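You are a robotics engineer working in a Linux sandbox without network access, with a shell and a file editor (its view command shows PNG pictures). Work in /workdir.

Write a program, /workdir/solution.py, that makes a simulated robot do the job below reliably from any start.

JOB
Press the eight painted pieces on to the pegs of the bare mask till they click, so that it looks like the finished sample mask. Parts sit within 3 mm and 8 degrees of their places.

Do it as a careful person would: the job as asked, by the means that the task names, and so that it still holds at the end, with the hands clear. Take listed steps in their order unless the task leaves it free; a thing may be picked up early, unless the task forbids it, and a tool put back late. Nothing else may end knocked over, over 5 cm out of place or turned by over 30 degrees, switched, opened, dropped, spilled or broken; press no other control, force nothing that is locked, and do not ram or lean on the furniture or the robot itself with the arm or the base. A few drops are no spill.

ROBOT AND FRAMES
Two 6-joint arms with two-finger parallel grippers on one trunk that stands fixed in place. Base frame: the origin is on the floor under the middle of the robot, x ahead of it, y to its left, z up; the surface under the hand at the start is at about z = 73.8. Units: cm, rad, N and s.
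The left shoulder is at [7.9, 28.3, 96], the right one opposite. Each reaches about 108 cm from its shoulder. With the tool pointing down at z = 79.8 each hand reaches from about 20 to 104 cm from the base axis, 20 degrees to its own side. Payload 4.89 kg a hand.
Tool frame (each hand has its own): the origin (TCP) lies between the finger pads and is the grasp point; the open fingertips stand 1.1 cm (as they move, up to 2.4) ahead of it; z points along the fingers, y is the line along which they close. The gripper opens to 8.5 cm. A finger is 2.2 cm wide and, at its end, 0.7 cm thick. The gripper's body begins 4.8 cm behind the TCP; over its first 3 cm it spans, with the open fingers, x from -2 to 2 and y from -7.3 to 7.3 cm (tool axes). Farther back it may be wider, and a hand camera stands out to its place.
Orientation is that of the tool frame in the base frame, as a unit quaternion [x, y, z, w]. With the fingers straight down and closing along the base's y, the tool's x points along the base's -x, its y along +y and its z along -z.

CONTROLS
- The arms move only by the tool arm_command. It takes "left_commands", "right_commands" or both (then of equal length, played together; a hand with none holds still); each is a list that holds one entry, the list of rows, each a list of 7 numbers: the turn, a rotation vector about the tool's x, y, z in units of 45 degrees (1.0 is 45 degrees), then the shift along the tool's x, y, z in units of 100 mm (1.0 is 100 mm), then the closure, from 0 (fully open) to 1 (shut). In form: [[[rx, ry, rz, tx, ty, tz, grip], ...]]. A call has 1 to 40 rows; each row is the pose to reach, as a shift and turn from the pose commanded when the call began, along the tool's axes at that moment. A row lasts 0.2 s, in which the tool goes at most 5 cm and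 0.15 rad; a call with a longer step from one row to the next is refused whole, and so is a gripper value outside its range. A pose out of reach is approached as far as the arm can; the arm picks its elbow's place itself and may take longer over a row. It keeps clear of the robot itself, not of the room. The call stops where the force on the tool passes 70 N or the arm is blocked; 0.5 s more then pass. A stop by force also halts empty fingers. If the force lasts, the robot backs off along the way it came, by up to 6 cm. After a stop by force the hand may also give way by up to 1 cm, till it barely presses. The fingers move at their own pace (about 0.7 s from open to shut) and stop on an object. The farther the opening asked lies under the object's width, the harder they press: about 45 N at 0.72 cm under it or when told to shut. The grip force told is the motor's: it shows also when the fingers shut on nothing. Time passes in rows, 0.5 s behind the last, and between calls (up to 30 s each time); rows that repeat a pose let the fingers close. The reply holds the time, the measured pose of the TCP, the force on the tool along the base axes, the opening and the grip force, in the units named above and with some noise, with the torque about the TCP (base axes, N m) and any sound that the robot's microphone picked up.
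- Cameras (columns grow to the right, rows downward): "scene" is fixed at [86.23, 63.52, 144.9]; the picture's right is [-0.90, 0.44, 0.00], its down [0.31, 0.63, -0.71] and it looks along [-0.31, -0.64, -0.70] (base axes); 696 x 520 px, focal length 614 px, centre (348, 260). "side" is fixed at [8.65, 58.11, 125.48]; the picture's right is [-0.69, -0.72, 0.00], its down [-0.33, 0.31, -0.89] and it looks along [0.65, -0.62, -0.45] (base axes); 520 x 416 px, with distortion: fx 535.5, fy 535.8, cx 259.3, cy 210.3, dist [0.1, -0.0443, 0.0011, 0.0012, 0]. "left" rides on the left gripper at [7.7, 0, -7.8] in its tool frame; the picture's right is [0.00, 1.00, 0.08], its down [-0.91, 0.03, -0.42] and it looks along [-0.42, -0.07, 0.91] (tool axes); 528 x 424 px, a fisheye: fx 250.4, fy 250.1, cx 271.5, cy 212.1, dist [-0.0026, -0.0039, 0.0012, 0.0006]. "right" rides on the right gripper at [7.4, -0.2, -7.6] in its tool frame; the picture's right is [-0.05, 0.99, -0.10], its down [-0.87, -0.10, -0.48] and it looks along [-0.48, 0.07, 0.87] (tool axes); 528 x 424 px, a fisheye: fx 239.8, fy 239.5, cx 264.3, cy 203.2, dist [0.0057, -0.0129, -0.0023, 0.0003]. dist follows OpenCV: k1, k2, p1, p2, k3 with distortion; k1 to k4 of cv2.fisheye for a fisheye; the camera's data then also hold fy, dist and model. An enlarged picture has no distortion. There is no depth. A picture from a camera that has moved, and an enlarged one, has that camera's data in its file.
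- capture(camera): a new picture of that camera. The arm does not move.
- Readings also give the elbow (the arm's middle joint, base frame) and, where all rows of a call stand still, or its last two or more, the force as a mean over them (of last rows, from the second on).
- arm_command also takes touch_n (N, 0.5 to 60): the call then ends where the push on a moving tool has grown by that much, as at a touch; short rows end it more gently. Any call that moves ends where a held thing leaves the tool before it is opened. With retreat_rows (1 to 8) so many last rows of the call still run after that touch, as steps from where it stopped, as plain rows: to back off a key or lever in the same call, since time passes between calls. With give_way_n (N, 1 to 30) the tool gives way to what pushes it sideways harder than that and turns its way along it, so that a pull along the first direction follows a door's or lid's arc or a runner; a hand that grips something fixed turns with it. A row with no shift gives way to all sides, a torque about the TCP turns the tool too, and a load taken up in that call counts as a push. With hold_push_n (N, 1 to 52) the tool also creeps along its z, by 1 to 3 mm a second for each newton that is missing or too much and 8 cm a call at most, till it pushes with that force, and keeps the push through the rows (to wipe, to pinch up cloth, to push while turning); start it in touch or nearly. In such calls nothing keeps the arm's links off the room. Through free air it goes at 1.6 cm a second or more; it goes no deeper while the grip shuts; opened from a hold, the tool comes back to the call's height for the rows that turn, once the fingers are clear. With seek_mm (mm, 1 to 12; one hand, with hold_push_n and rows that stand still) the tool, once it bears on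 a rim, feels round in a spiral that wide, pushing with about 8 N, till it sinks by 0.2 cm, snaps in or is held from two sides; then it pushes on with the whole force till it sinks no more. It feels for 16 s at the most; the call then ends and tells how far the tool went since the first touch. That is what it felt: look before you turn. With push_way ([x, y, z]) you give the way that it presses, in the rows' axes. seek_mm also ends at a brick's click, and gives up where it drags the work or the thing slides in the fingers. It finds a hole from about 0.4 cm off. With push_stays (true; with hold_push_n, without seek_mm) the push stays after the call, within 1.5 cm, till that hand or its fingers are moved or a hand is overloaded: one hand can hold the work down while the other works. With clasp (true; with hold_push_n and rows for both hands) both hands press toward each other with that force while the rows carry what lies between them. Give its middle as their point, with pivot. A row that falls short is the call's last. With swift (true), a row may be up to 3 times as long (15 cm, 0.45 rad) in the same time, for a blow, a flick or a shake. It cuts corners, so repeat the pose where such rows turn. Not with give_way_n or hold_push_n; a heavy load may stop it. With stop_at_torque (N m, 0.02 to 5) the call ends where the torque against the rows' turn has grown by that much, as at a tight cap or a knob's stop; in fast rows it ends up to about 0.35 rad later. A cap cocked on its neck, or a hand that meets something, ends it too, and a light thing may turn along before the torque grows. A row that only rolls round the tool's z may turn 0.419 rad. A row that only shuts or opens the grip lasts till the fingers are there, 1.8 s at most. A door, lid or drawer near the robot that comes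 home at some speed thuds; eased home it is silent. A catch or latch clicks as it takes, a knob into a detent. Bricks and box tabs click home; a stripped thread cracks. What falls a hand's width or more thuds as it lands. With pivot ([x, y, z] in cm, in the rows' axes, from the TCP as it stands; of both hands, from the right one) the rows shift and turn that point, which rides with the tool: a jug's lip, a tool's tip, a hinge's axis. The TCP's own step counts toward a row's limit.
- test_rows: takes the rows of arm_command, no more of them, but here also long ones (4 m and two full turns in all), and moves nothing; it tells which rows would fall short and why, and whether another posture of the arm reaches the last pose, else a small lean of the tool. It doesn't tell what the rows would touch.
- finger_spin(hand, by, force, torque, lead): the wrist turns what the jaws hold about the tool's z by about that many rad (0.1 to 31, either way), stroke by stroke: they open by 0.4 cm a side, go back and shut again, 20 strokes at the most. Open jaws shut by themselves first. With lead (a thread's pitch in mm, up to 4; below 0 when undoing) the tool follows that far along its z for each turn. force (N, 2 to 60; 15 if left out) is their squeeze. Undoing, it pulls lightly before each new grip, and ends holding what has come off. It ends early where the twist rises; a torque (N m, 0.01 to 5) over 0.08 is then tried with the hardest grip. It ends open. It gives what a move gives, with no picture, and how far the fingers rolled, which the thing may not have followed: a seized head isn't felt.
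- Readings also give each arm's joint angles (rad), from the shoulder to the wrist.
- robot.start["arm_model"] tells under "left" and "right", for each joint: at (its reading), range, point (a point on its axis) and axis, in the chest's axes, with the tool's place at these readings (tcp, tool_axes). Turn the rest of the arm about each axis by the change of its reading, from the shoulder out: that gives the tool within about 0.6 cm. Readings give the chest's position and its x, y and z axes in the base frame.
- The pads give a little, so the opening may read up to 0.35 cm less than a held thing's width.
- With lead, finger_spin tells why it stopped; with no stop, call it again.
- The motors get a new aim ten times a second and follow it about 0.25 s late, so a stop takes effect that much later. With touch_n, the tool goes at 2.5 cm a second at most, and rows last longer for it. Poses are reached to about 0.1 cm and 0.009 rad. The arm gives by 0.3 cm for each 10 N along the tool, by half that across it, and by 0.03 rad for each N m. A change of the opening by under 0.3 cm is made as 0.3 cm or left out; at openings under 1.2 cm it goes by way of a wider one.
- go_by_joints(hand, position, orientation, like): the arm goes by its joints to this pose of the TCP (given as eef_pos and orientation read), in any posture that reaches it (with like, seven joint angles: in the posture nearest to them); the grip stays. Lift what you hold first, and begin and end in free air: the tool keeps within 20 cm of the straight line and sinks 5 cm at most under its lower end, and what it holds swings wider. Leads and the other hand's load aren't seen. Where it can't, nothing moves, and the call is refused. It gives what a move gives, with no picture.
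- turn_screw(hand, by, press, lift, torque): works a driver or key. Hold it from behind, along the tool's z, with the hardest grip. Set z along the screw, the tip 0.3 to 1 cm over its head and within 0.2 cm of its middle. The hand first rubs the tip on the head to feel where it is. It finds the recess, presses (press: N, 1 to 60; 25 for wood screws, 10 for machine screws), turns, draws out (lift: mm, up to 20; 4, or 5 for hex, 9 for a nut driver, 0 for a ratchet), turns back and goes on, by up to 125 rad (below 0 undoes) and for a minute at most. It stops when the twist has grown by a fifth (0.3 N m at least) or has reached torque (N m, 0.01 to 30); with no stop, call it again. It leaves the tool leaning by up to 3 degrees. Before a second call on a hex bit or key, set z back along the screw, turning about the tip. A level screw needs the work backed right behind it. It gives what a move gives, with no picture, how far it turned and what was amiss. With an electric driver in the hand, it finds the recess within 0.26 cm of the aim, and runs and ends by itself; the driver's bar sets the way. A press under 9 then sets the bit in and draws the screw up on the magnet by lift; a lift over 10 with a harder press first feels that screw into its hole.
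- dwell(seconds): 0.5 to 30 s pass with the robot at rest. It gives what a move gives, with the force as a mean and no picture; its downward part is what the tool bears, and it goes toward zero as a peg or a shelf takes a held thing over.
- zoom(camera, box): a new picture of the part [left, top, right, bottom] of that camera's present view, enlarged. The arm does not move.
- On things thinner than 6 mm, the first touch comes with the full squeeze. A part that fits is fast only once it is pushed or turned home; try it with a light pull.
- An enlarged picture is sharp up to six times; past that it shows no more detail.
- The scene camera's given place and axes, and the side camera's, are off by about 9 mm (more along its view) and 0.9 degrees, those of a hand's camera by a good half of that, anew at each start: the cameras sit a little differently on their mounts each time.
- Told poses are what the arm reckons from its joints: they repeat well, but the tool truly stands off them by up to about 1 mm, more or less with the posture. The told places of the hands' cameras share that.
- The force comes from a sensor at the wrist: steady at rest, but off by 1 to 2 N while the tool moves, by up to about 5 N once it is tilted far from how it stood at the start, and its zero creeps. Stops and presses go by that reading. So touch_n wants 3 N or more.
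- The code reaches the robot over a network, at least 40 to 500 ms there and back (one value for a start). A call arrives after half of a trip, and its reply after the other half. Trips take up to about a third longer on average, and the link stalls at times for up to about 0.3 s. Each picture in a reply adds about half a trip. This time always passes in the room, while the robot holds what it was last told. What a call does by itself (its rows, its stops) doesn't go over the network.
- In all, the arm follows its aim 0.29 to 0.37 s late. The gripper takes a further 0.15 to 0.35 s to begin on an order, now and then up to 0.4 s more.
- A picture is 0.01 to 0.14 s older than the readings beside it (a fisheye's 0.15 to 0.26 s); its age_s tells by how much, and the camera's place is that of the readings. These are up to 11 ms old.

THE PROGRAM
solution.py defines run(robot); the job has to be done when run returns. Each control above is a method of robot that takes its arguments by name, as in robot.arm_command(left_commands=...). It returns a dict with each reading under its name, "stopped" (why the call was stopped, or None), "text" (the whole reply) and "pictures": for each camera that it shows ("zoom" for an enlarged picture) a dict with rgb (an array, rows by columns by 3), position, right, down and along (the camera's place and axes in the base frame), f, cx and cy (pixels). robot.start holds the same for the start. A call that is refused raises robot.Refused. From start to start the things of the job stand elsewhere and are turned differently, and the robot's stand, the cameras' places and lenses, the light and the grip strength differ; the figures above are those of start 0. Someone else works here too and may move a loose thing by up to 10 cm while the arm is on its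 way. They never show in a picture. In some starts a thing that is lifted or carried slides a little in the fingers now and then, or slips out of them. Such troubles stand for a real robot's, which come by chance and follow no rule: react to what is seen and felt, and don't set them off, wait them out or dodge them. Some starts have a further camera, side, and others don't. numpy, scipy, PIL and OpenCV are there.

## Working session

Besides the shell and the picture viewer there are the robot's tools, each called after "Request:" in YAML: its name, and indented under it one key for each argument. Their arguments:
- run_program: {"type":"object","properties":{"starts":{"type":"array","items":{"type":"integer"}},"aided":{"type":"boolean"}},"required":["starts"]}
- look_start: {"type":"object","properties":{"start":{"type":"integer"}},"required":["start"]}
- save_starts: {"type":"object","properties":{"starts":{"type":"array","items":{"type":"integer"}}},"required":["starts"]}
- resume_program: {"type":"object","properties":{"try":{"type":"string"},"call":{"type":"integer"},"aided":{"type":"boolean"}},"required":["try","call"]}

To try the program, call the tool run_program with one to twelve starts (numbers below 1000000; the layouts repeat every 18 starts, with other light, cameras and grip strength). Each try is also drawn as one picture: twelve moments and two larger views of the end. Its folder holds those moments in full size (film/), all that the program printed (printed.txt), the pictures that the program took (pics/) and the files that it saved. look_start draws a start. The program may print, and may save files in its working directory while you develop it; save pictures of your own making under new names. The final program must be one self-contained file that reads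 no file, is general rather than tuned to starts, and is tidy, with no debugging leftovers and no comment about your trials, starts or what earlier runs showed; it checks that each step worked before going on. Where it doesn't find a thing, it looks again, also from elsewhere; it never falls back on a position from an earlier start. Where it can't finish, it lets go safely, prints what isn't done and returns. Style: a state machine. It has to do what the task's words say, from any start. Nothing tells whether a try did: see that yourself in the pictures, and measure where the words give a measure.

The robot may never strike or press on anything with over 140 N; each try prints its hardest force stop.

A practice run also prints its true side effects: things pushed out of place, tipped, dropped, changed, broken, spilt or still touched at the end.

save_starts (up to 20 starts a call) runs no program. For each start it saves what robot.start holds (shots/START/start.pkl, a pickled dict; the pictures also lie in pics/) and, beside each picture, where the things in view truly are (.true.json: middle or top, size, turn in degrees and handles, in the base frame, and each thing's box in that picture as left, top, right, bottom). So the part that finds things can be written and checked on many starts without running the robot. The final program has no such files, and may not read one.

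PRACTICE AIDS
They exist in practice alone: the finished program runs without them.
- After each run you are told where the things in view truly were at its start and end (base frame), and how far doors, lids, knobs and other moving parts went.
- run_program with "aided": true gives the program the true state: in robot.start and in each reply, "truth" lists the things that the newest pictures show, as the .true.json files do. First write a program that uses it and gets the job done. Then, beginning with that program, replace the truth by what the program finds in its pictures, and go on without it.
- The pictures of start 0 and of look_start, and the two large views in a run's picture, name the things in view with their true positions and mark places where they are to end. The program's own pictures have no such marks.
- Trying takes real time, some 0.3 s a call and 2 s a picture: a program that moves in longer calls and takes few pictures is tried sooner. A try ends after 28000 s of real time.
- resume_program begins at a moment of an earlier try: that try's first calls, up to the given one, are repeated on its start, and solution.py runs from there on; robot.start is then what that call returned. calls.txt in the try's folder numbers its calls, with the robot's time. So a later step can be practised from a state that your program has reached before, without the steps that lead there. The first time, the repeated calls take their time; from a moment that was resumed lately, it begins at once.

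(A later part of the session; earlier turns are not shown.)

View /workdir/tmp/a.png

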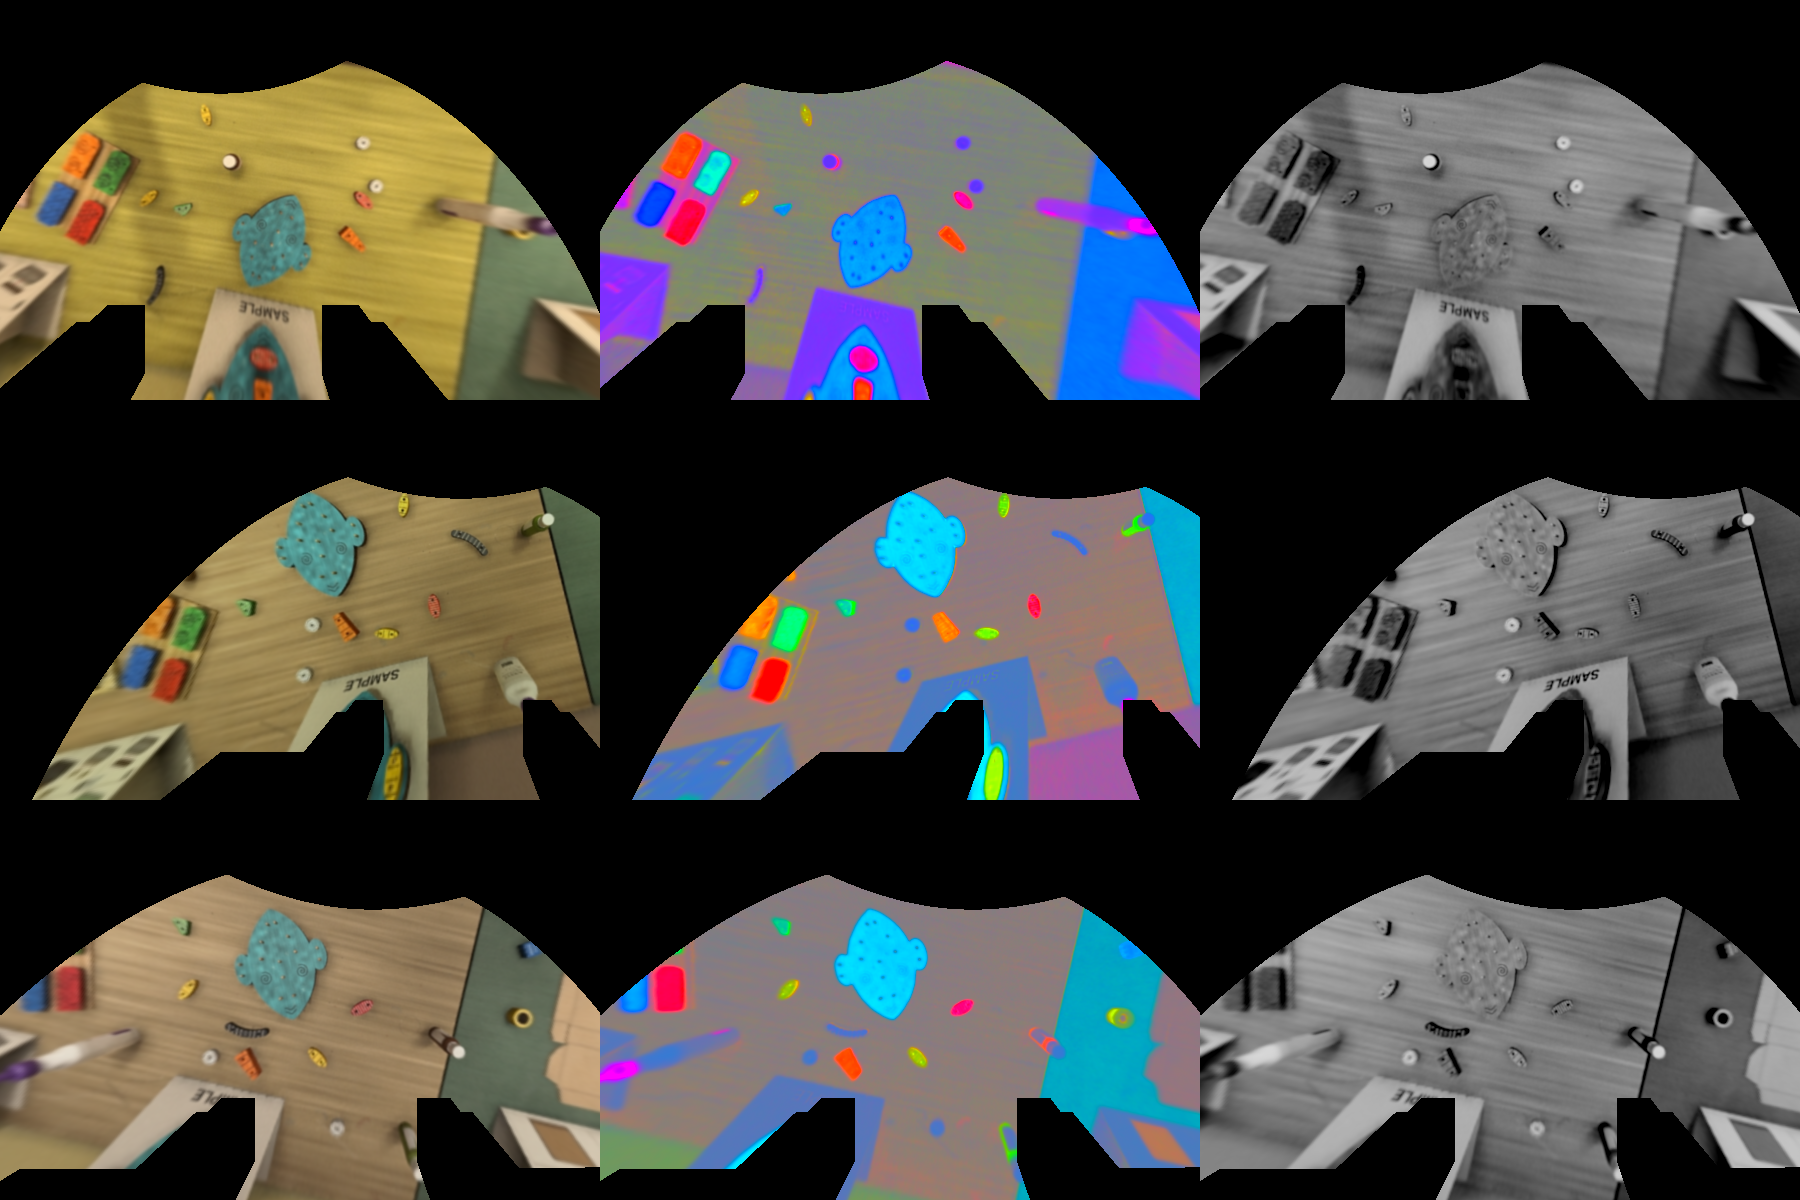

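```bash
cd /workdir && wc -l src/*.py dev/*.py tools/*.py && cat src/10_base.py src/20_shapes.py
```

```text
  100 src/10_base.py
  155 src/20_shapes.py
  258 src/30_vision.py
  144 src/40_arm.py
   49 dev/ba0.py
   20 dev/ba1.py
   70 dev/collect.py
   37 dev/exp1.py
   31 dev/hook.py
   25 dev/mm.py
   39 dev/pm0.py
   13 dev/t_cal.py
   12 dev/t_ground.py
   28 dev/t_model.py
   40 tools/base.py
   24 tools/ld.py
   14 tools/mont.py
 1059 total
"""Press the eight painted pieces on to the pegs of the bare mask.

Lengths are in cm, angles in rad, forces in N; poses are 4x4 matrices.
"""
from dataclasses import dataclass, field

import cv2
import numpy as np
from scipy import ndimage
from scipy.optimize import least_squares
from scipy.spatial import cKDTree
from scipy.spatial.transform import Rotation

TABLE_GUESS = 73.8
UP = np.array([0.0, 0.0, 1.0])


# ---------------------------------------------------------------- geometry

def rigid(shift=(0, 0, 0), turn=(0, 0, 0)):
    pose = np.eye(4)
    pose[:3, :3] = cv2.Rodrigues(np.array(turn, float))[0]
    pose[:3, 3] = shift
    return pose


def flat(x, y, z=0.0, yaw=0.0):
    return rigid((x, y, z), (0, 0, yaw))


def inverse(pose):
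    return np.linalg.inv(pose)


def apply(pose, points):
    return np.asarray(points, float) @ pose[:3, :3].T + pose[:3, 3]


def turn_of(pose):
    return Rotation.from_matrix(pose[:3, :3]).as_rotvec()


def yaw_of(pose):
    return np.arctan2(pose[1, 0], pose[0, 0])


def tilt_of(pose):
    return np.arccos(np.clip(pose[2, 2], -1, 1))


def raised(pose, height):
    return flat(0, 0, height) @ pose


def norm(vectors):
    return np.linalg.norm(vectors, axis=-1)


def unit(vectors):
    return vectors / (norm(vectors)[..., None] + 1e-12)


def apart(pose, other):
    """Horizontal distance between two poses."""
    return norm(pose[:2, 3] - other[:2, 3])


def at_height(points, z=0.0):
    points = np.asarray(points, float)
    return np.concatenate([points, np.full(points.shape[:-1] + (1,), z)], -1)


def polar(radius, angle):
    return np.stack([radius * np.cos(angle), radius * np.sin(angle)], -1)


def circle(count, radius=1.0):
    return polar(radius, np.arange(count) * 2 * np.pi / count)


def grid(xs, ys):
    return np.stack(np.meshgrid(xs, ys, indexing="ij"), -1)


def span(reach, step):
    count = int(np.ceil(reach / step - 1e-9))
    return np.arange(-count, count + 1) * step


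def walk(line, step, closed=False):
    """Evenly spaced points of a polyline and its right-hand normals there."""
    line = np.asarray(line, float)
    if closed:
        line = np.vstack([line, line[:1]])
    run_length = np.r_[0, np.cumsum(norm(np.diff(line, axis=0)))]
    stops = np.linspace(0, run_length[-1], max(2, round(run_length[-1] / step) + 1))
    knots = np.stack([np.interp(stops, run_length, line[:, k]) for k in (0, 1)], -1)
    middles = (stops[1:] + stops[:-1]) / 2
    points = np.stack([np.interp(middles, run_length, line[:, k]) for k in (0, 1)], -1)
    return points, unit(np.diff(knots, axis=0))[:, ::-1] * (1, -1)


# ------------------------------------------------------------ the mask kit
# Drawings of the painted faces at nominal size; the kit's true size is measured.

HOLE_RADIUS = 0.33
PEG_PROFILE = np.array([(0.3, 0.0), (0.3, 0.8), (0.18, 1.0)])  # (radius, height)
BRIGHTNESS, WARMTH = 0, 1  # picture channels in which edges are sought


@dataclass
class Edges:
    """Points on edges; the normals point to where the channel is higher."""
    points: np.ndarray
    normals: np.ndarray
    channels: np.ndarray

    @staticmethod
    def planar(points, normals, channel):
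        return Edges(at_height(points), at_height(normals), np.full(len(points), channel))

    def __add__(self, other):
        return Edges(np.vstack([self.points, other.points]),
                     np.vstack([self.normals, other.normals]),
                     np.r_[self.channels, other.channels])

    def __getitem__(self, keep):
        return Edges(self.points[keep], self.normals[keep], self.channels[keep])


class Shape:
    """A flat part. Its origin lies on the painted face, with z out of that face."""

    def __init__(self, name, outline, thickness, holes, strokes, light, period, pen=0.14):
        self.name, self.thickness, self.light, self.period = name, thickness, light, period
        self.outline = np.asarray(outline, float)
        self.holes = np.array(holes, float).reshape(-1, 2)
        self.radius = norm(self.outline).max()
        self.rim, self.rim_normals = walk(self.outline, self.radius / 10, closed=True)
        self.marks = self._marks(strokes, pen)
        paint = np.vstack([walk(stroke, 0.05)[0] for stroke in strokes])
        spots = grid(*[span(self.radius, np.sqrt(self.radius) / 7)] * 2).reshape(-1, 2)
        spots = spots @ flat(0, 0, yaw=0.4)[:2, :2]
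        self.body = spots[self.depth(spots) > 0.1]
        self.plain = self.body[(cKDTree(paint).query(self.body)[0] > pen)
                               & (self._off_holes(self.body) > 0.08)]
        self.paint = paint[(self.depth(paint) > 0.08) & (self._off_holes(paint) > 0.08)][::4]
        self.bores = (self.holes[:, None] + circle(8, 0.2)).reshape(-1, 2)

    def depth(self, points):
        """How far the points lie inside the outline (below zero: outside)."""
        contour = self.outline.astype(np.float32)
        return np.array([cv2.pointPolygonTest(contour, (float(x), float(y)), True)
                         for x, y in points])

    def yaws(self, step):
        return np.arange(0, self.period, step) if self.period else np.zeros(1)

    def _off_holes(self, points):
        return norm(points[:, None] - self.holes).min(1, initial=np.inf) - HOLE_RADIUS

    def _marks(self, strokes, pen):
        """The edges of the painted strokes and of the holes."""
        sign = -1 if self.light else 1
        points, normals = [], []
        for stroke in strokes:
            middle, across = walk(stroke, 0.16)
            for side in (across, -across):
                edge = middle + side * pen / 2
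                keep = (self.depth(edge) > 0.1) & (self._off_holes(edge) > 0.1)
                points.append(edge[keep])
                normals.append(sign * side[keep])
            if len(stroke) == 2:
                dense = walk(stroke, 0.005)[0]
                ends = dense[self.depth(dense) > 0][[0, -1]]
                keep = np.repeat(np.flatnonzero((self.depth(ends) > 0.1) | self.light), 2)
                points.append(ends[keep])
                normals.append(sign * unit(ends - ends[::-1])[keep])
        for hole in self.holes:
            points.append(hole + circle(16, HOLE_RADIUS))
            normals.append(circle(16))
        return Edges.planar(np.vstack(points), np.vstack(normals), BRIGHTNESS)


def stripes(count, reach, low, high):
    return [np.array([(x, low), (x, high)]) for x in np.linspace(-reach, reach, count)]


def rounded(corners):
    return ndimage.gaussian_filter1d(walk(corners, 0.05, closed=True)[0], 3, axis=0, mode="wrap")


def brow_outline():
    x = np.linspace(-4.2, 4.2, 29)
    middle, side = np.c_[x, 0.5 - x ** 2 / 18], 0.8 * unit(np.c_[-x / 9, -np.ones(29)])
    cap = middle[-1] + polar(0.8, np.arctan2(*side[-1, ::-1]) + np.linspace(0, np.pi, 12)[1:-1])
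    return np.vstack([middle + side, cap, (middle - side)[::-1], cap[::-1] * (-1, 1)])


def mask_outline():
    y = -12.75 * np.cos(np.linspace(0, np.pi, 400))
    face = 7.355 * (1 - (np.abs(y) / 12.807) ** 2.215) ** 0.834
    lobe = (8.4, 0.5) + circle(200) * (2.02, 3.59)
    lobe = np.roll(lobe, 100, axis=0)
    lobe = lobe[lobe[:, 0] > np.interp(lobe[:, 1], y, face)]
    side = np.c_[face, y]
    half = np.vstack([side[y < lobe[0, 1]], lobe, side[y > lobe[-1, 1]]])
    return np.vstack([half, half[::-1] * (-1, 1)])


def mask_strokes():
    way = np.linspace(0.1, 1, 150)
    spiral = polar(0.18 + 1.32 * way, np.radians(105) + (way - 1) * 4 * np.pi)
    chevron = np.array([(-1.2, 0.755), (0, 0), (1.2, 0.755)])
    return [spiral + (-4.18, -2.485), spiral + (4.175, -2.485),
            chevron + (0, -10.56), chevron + (0, -11.46)]


RING = polar(1.0, np.linspace(0, 2 * np.pi, 73))
MASK = Shape("mask", mask_outline(), 1.8, [], mask_strokes(), False, 2 * np.pi, pen=0.16)
EYE = Shape("eye", circle(48, 1.6), 1.2, [(0, 0)], [RING * 0.635, RING * 1.275], False, 0)
EAR = Shape("ear", circle(48) * (2.7, 1.1), 1.2, [(-1.3, 0), (1.3, 0)],
            stripes(4, 1.955, -0.885, 0.885), False, np.pi)
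MOUTH = Shape("mouth", circle(48) * (2.8, 1.3), 1.2, [(-1.5, 0), (1.5, 0)],
              stripes(9, 2.25, -1.05, 1.05), True, np.pi)
NOSE = Shape("nose", rounded([(-3.3, -1.6), (3.3, -0.8), (3.3, 0.8), (-3.3, 1.6)]), 1.8,
             [(-1.8, 0), (1.8, 0)], stripes(4, 2.38, -1.25, 1.25), False, 2 * np.pi)
BROW = Shape("brow", brow_outline(), 1.2, [(-3, 0), (3, 0)],
             stripes(9, 4.02, -1.03, 1.06), True, 2 * np.pi)
CREST = Shape("crest", rounded([(-2.2, -0.9), (2.2, -0.9), (2.2, 0.1), (0, 2.1), (-2.2, 0.1)]),
              1.2, [(-0.9, 0), (0.9, 0)], stripes(9, 1.76, -0.61, 1.69), True, 2 * np.pi)
PIECE_SHAPES = (CREST, BROW, NOSE, EYE, MOUTH, EAR)

# Where the pieces belong on the mask: shape, x, y, yaw.
SEATS = ((CREST, 0, 9.3, 0), (BROW, 0, 5.7, 0), (NOSE, 0, -1.2, np.pi / 2),
         (EYE, -3.9, 2.0, 0), (EYE, 3.9, 2.0, 0), (MOUTH, 0, -7.5, 0),
         (EAR, -8.8, 0.5, np.pi / 2), (EAR, 8.8, 0.5, np.pi / 2))


def pegs_of(seats):
    return np.array([apply(flat(x, y, yaw=yaw), at_height(hole))[:2]
                     for shape, x, y, yaw in seats for hole in shape.holes]).reshape(-1, 2)


def peg_edges(pegs, camera):
    """The silhouettes of pegs for a camera whose place is given in the mask's drawing."""
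    normals = np.tile(circle(12), (len(pegs), 1))
    feet = np.repeat(pegs, 12, axis=0)
    lean = ((feet - camera[:2]) * normals).sum(1) / camera[2]
    radius, height = PEG_PROFILE[np.argmax(PEG_PROFILE @ [np.ones(len(lean)), lean], axis=0)].T
    return Edges(np.c_[feet + normals * radius[:, None], height], at_height(-normals),
                 np.full(len(feet), WARMTH))


MASK_RIM = Edges.planar(*walk(MASK.outline, 0.4, closed=True), WARMTH)
```

```bash
cd /workdir && cat src/30_vision.py
```

```text
# ------------------------------------------------------------------ vision

def fingertip(gap):
    """How far the fingertips stand ahead of the TCP at this opening."""
    return np.interp(gap, (0, 1.7, 3.0, 4.25, 5.9, 7.2, 8.5),
                     (2.42, 2.42, 2.35, 2.22, 1.92, 1.58, 1.1))


def finger_boxes(gap):
    """Boxes (low corner, high corner) round the fingers and their links, in the tool frame."""
    tip, pad = fingertip(gap), gap / 2
    side = [((-1.1, pad, tip - 0.8), (1.1, pad + 0.8, tip)),
            ((-1.1, pad, tip - 3.8), (1.1, pad + 1.3, tip - 0.8)),
            ((-1.9, pad, tip - 5.5), (1.9, pad + 3.6, tip - 3.6)),
            ((-2.0, 0.7, -9.5), (2.0, 7.3, tip - 5.5))]
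    return side + [((a[0], -b[1], a[2]), (b[0], -a[1], b[2])) for a, b in side]


PALM_BOX = ((-2.0, -4.0, -12.0), (2.0, 4.0, -4.6))


def sample(image, pixels):
    """Bilinear lookup for a two-dimensional array of (column, row) pairs."""
    return cv2.remap(image, pixels.astype(np.float32), None, cv2.INTER_LINEAR,
                     borderMode=cv2.BORDER_REPLICATE)


class View:
    """A picture from a hand camera, with the state of that hand when it was taken."""

    def __init__(self, picture, arm):
        self.arm, self.tool, self.gap = arm, arm.pose, arm.gap
        self.rgb = np.asarray(picture["rgb"])
        self.size = np.array(self.rgb.shape[1::-1])
        self.focal = np.array([picture["f"], picture.get("fy", picture["f"])])
        self.centre = np.array([picture["cx"], picture["cy"]]) - 0.5
        self.fisheye = picture["dist"] if picture.get("model") == "fisheye" else None
        axes = np.array([picture["right"], picture["down"], picture["along"]]).T
        self.told = rigid(picture["position"], Rotation.from_matrix(axes).as_rotvec())

    @property
    def pose(self):
        return self.told @ self.arm.camera_fix

    @property
    def origin(self):
        return self.pose[:3, 3]

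    def project(self, points):
        local = apply(inverse(self.pose), points)
        if self.fisheye is None:
            return self.centre + self.focal * local[..., :2] / np.maximum(local[..., 2:], 1e-3)
        angle = np.arctan2(norm(local[..., :2]), local[..., 2])
        bent = angle * np.polyval(np.r_[self.fisheye[::-1], 1], np.minimum(angle, 1.4) ** 2)
        return self.centre + self.focal * unit(local[..., :2]) * bent[..., None]

    def shows(self, points, margin=0.08):
        """Which points are in the picture and not hidden by the hand."""
        pixels = self.project(points)
        seen = ((pixels > 3) & (pixels < self.size - 4)).all(-1)
        if self.fisheye is not None:
            seen &= norm(pixels - self.centre) < 0.47 * self.size[0]
        camera = apply(inverse(self.tool), self.origin)
        pace = 1 / (apply(inverse(self.tool), points[seen]) - camera + 1e-9).T
        hidden = np.zeros(pace.shape[1], bool)
        for low, high in finger_boxes(self.gap) + [PALM_BOX]:
            a = (np.array(low) - margin - camera)[:, None] * pace
            b = (np.array(high) + margin - camera)[:, None] * pace
            enter, leave = np.minimum(a, b).max(0), np.maximum(a, b).min(0)
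            hidden |= (enter < leave) & (enter < 1) & (leave > 0)
        seen[seen] = ~hidden
        return seen

    def resolution(self, point):
        """Pixels per cm near a point."""
        return self.focal[0] / norm(point - self.origin)

    def smoothed(self, sigma):
        return cv2.GaussianBlur(self.rgb.astype(np.float32), (0, 0), max(sigma, 0.4))

    def channels(self, sigma):
        red, green, blue = cv2.split(self.smoothed(sigma))
        total = red + green + blue + 15
        return total, (2 * red - green - blue) / total


def contrast(image, seen, centres, groups):
    """For each centre, the share of the colour variance that the probe groups explain."""
    weighted = np.dstack([image * seen[..., None], (image ** 2).sum(-1) * seen, seen])
    table = weighted.reshape(-1, 5).astype(np.float32)
    stride = np.array([image.shape[1], 1])
    scores = []
    for offsets in zip(*groups):
        sums = np.array([table.take((probes @ stride)[:, None] + centres @ stride, 0,
                                    mode="clip").sum(0) for probes in offsets], float)
        total = sums.sum(0)
        common = (total[:, :3] ** 2).sum(1) / (total[:, 4] + 1e-6)
        between = ((sums[..., :3] ** 2).sum(-1) / (sums[..., 4] + 1e-6)).sum(0) - common
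        count = sum(len(probes) for probes in offsets)
        scores.append(between / (total[:, 3] - common + 0.003 * count)
                      * np.minimum(1, total[:, 4] / (0.6 * count)))
    return np.array(scores)


def match(view, shape, scale, guess, reach, yaws, step, painted):
    """Search the plane of `guess` for a shape, by its outline or also by its paint.

    Gives (score, pose) of the best place for each of the yaws.
    """
    camera = apply(inverse(guess), view.origin) / scale
    wall = camera[:2] * shape.thickness / (abs(camera[2]) + shape.thickness)
    wall *= min(1, 3 / (norm(wall) + 1e-9))
    axis = span(reach + shape.radius + norm(wall) + 0.6 + 2 * step, step)
    points = apply(guess, at_height(grid(axis, axis)) * scale)
    smooth = view.smoothed(0.6 * step * view.resolution(guess[:3, 3]))
    image = np.log(sample(smooth, view.project(points)) + 12)
    image -= (0.3 if painted else 0.6) * image.mean(-1, keepdims=True)
    rim = shape.rim + wall * (shape.rim_normals @ wall > 0)[:, None]
    around = np.vstack([rim + shape.rim_normals * (0.1 + k * step) for k in (1, 2)])
    parts = (shape.plain, shape.paint, shape.bores, around[::2]) if painted else (
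        shape.body[::2], around)
    turns = [flat(0, 0, yaw=yaw)[:2, :2].T / step for yaw in yaws]
    groups = [[np.rint(part @ turn).astype(int) for turn in turns] for part in parts]
    shifts = grid(*[span(reach, step)] * 2).reshape(-1, 2)
    scores = contrast(image - image.mean((0, 1)), view.shows(points),
                      np.rint(shifts / step).astype(int) + len(axis) // 2, groups)
    return [(row.max(), guess @ flat(*shifts[row.argmax()] * scale, yaw=yaw))
            for row, yaw in zip(scores, yaws)]


def peaks(matches, count):
    """The best matches that beat their neighbours in yaw."""
    scores = np.array([score for score, _ in matches])
    tops = np.flatnonzero((scores >= np.roll(scores, 1)) & (scores >= np.roll(scores, -1)))
    return [matches[k] for k in tops[np.argsort(-scores[tops])][:count]]


def find_edges(view, images, edges, pose, scale, reach):
    """Look along each edge's normal. Gives the pixels found, the normals there in
    cm per pixel, and whether a clear edge was there."""
    points = apply(pose, edges.points * scale)
    pixels = view.project(points)
    normals = edges.normals @ pose[:3, :3].T
    along = view.project(points + 0.01 * np.cross(pose[:3, 2], normals)) - pixels
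    across = unit(along[:, ::-1] * (1, -1))
    gain = ((view.project(points + 0.01 * normals) - pixels) * across).sum(1) / 0.01
    stride = across * gain[:, None] * reach / 8
    line = pixels[:, None] + stride[:, None] * np.arange(-10, 11)[:, None]
    bright = sample(images[BRIGHTNESS], line)
    profile = np.where(edges.channels[:, None] == WARMTH, sample(images[WARMTH], line),
                       bright / bright.mean(1, keepdims=True))
    slope = ndimage.gaussian_filter1d(profile, 1.0, axis=1, order=1, mode="nearest")
    best = (slope[:, 2:-2] * (1 - 0.3 * np.linspace(-1, 1, 17) ** 2)).argmax(1) + 2
    before, peak, after = (slope[np.arange(len(best)), best + k] for k in (-1, 0, 1))
    offset = best - 10 + np.clip((after - before) / (4 * peak - 2 * (before + after) + 1e-9), -1, 1)
    rise = peak * np.hypot(2.5, 3.5 / (norm(stride) + 1e-3))
    clear = (rise > 0.14) & (peak >= before) & (peak >= after)
    return pixels + stride * offset[:, None], across / (gain[:, None] + 1e-9), clear


# How far a fit may stray from its guess: shift x, y, z and turn about x, y, z.
LYING = (2, 2, 0.1, 0.002, 0.002, 0.5)
HELD = (2, 2, 0.3, 0.03, 0.1, 0.5)
LOOSE = (9, 9, 9, 0.5, 0.5, 0.5)


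@dataclass
class Fit:
    pose: np.ndarray
    quality: float  # share of the visible edges that were found where they belong
    edges: Edges = None  # those edges, with their pixels and normals in the picture
    pixels: np.ndarray = None
    normals: np.ndarray = None


def fit(view, edges, scale, guess, slack, reaches=(0.18, 0.12, 0.08)):
    """Adjust a pose till the edges lie on those of the picture."""
    pose, change = guess, np.zeros(6)
    stiffness = np.diag(1 / np.square(slack))
    resolution = view.resolution(guess[:3, 3])
    for reach in reaches:
        reach = max(reach, 2 / resolution)
        shown = edges[view.shows(apply(pose, edges.points * scale))]
        if len(shown.points) < 25:
            return Fit(guess, 0.0)
        images = view.channels(max(0.7, 0.015 * resolution))
        pixels, normals, clear = find_edges(view, images, shown, pose, scale, reach)

        def misses(x):
            points = apply(guess @ rigid(x[:3], x[3:]), shown.points * scale)
            return ((view.project(points) - pixels) * normals).sum(1)

        miss = misses(change)
        slopes = np.stack([(misses(change + 1e-4 * axis) - miss) / 1e-4 for axis in np.eye(6)], 1)
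        for softness in (1, 0.5, 0.3, 0.2, 0.2):
            weight = clear / (1 + (miss / (softness * reach)) ** 2) ** 2 / 0.03 ** 2
            change = change - np.linalg.solve((slopes.T * weight) @ slopes + stiffness,
                                              (slopes.T * weight) @ miss + stiffness @ change)
            miss = misses(change)
        pose = guess @ rigid(change[:3], change[3:])
    good = clear & (np.abs(miss) < 0.02 + 0.8 / resolution)
    return Fit(pose, good.sum() / max(len(good), 70), shown[good], pixels[good], normals[good])


def refine_piece(view, shape, scale, guess, slack, reach=0.4, swing=0.2):
    """Fit a piece whose pose is known to within `reach` and `swing`."""
    yaws = span(swing, 0.13 / shape.radius) if shape.period else np.zeros(1)
    pose = peaks(match(view, shape, scale, guess, reach, yaws, 0.06, True), 1)[0][1]
    return fit(view, shape.marks, scale, pose, slack[:5] + (slack[5] if shape.period else 1e-4,))


def find_piece(view, shape, scale, guess, reach, slack=LYING):
    """Fit a piece that lies within `reach` of the guess, turned any way."""
    rough = peaks(match(view, shape, scale, guess, reach, shape.yaws(0.175), 0.2, False), 3)
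    fits = [refine_piece(view, shape, scale, pose, slack)
            for score, pose in rough if score > max(0.2, 0.7 * rough[0][0])]
    return max(fits, key=lambda found: found.quality, default=Fit(guess, 0.0))


def mask_edges(view, pose, scale, pegs):
    return MASK_RIM + MASK.marks + peg_edges(pegs, apply(inverse(pose), view.origin) / scale)


def find_mask(view, scale, guess, pegs, reach, slack):
    """Fit a mask that lies within `reach` of the guess, turned any way."""
    rough = peaks(match(view, MASK, scale, guess, reach, MASK.yaws(0.1), 0.5, False), 1)[0][1]
    fits = []
    for pose in (rough, rough @ flat(0, 0, yaw=np.pi)):
        pose = fit(view, MASK_RIM, scale, pose, slack, (2.0, 1.0, 0.5)).pose
        fits.append(fit(view, mask_edges(view, pose, scale, pegs), scale, pose, slack,
                        (0.4, 0.25, 0.12, 0.1)))
    return max(fits, key=lambda found: found.quality)


def calibrate(sightings):
    """From (view, fit) pairs of the resting mask, correct the places of the hand cameras.

    Gives the mask's pose, the kit's scale, the corrections by arm and the largest misfit.
    """
    arms = list(dict.fromkeys(view.arm for view, _ in sightings))
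    first = sightings[0][1].pose
    probes = at_height(circle(6) * (8, 10))

    def misses(x):
        out = [x[5:] / np.tile([0.5, 0.5, 1.0, 0.015, 0.015, 0.015], len(arms)) * 0.03]
        truth = apply(flat(*x[:4]), probes * x[4])
        for view, found in sightings:
            fix = x[5 + 6 * arms.index(view.arm):][:6]
            seen = apply(inverse(view.pose) @ found.pose, probes) * x[4]
            out.append((apply(view.told @ rigid(fix[:3], fix[3:]), seen) - truth).ravel())
        return np.concatenate(out)

    solved = least_squares(misses, np.r_[first[:3, 3], yaw_of(first), 1, np.zeros(6 * len(arms))])
    x = solved.x
    fixes = {arm: rigid(*x[5 + 6 * k:][:6].reshape(2, 3)) for k, arm in enumerate(arms)}
    return flat(*x[:4]), x[4], fixes, np.abs(solved.fun[6 * len(arms):]).max()
```

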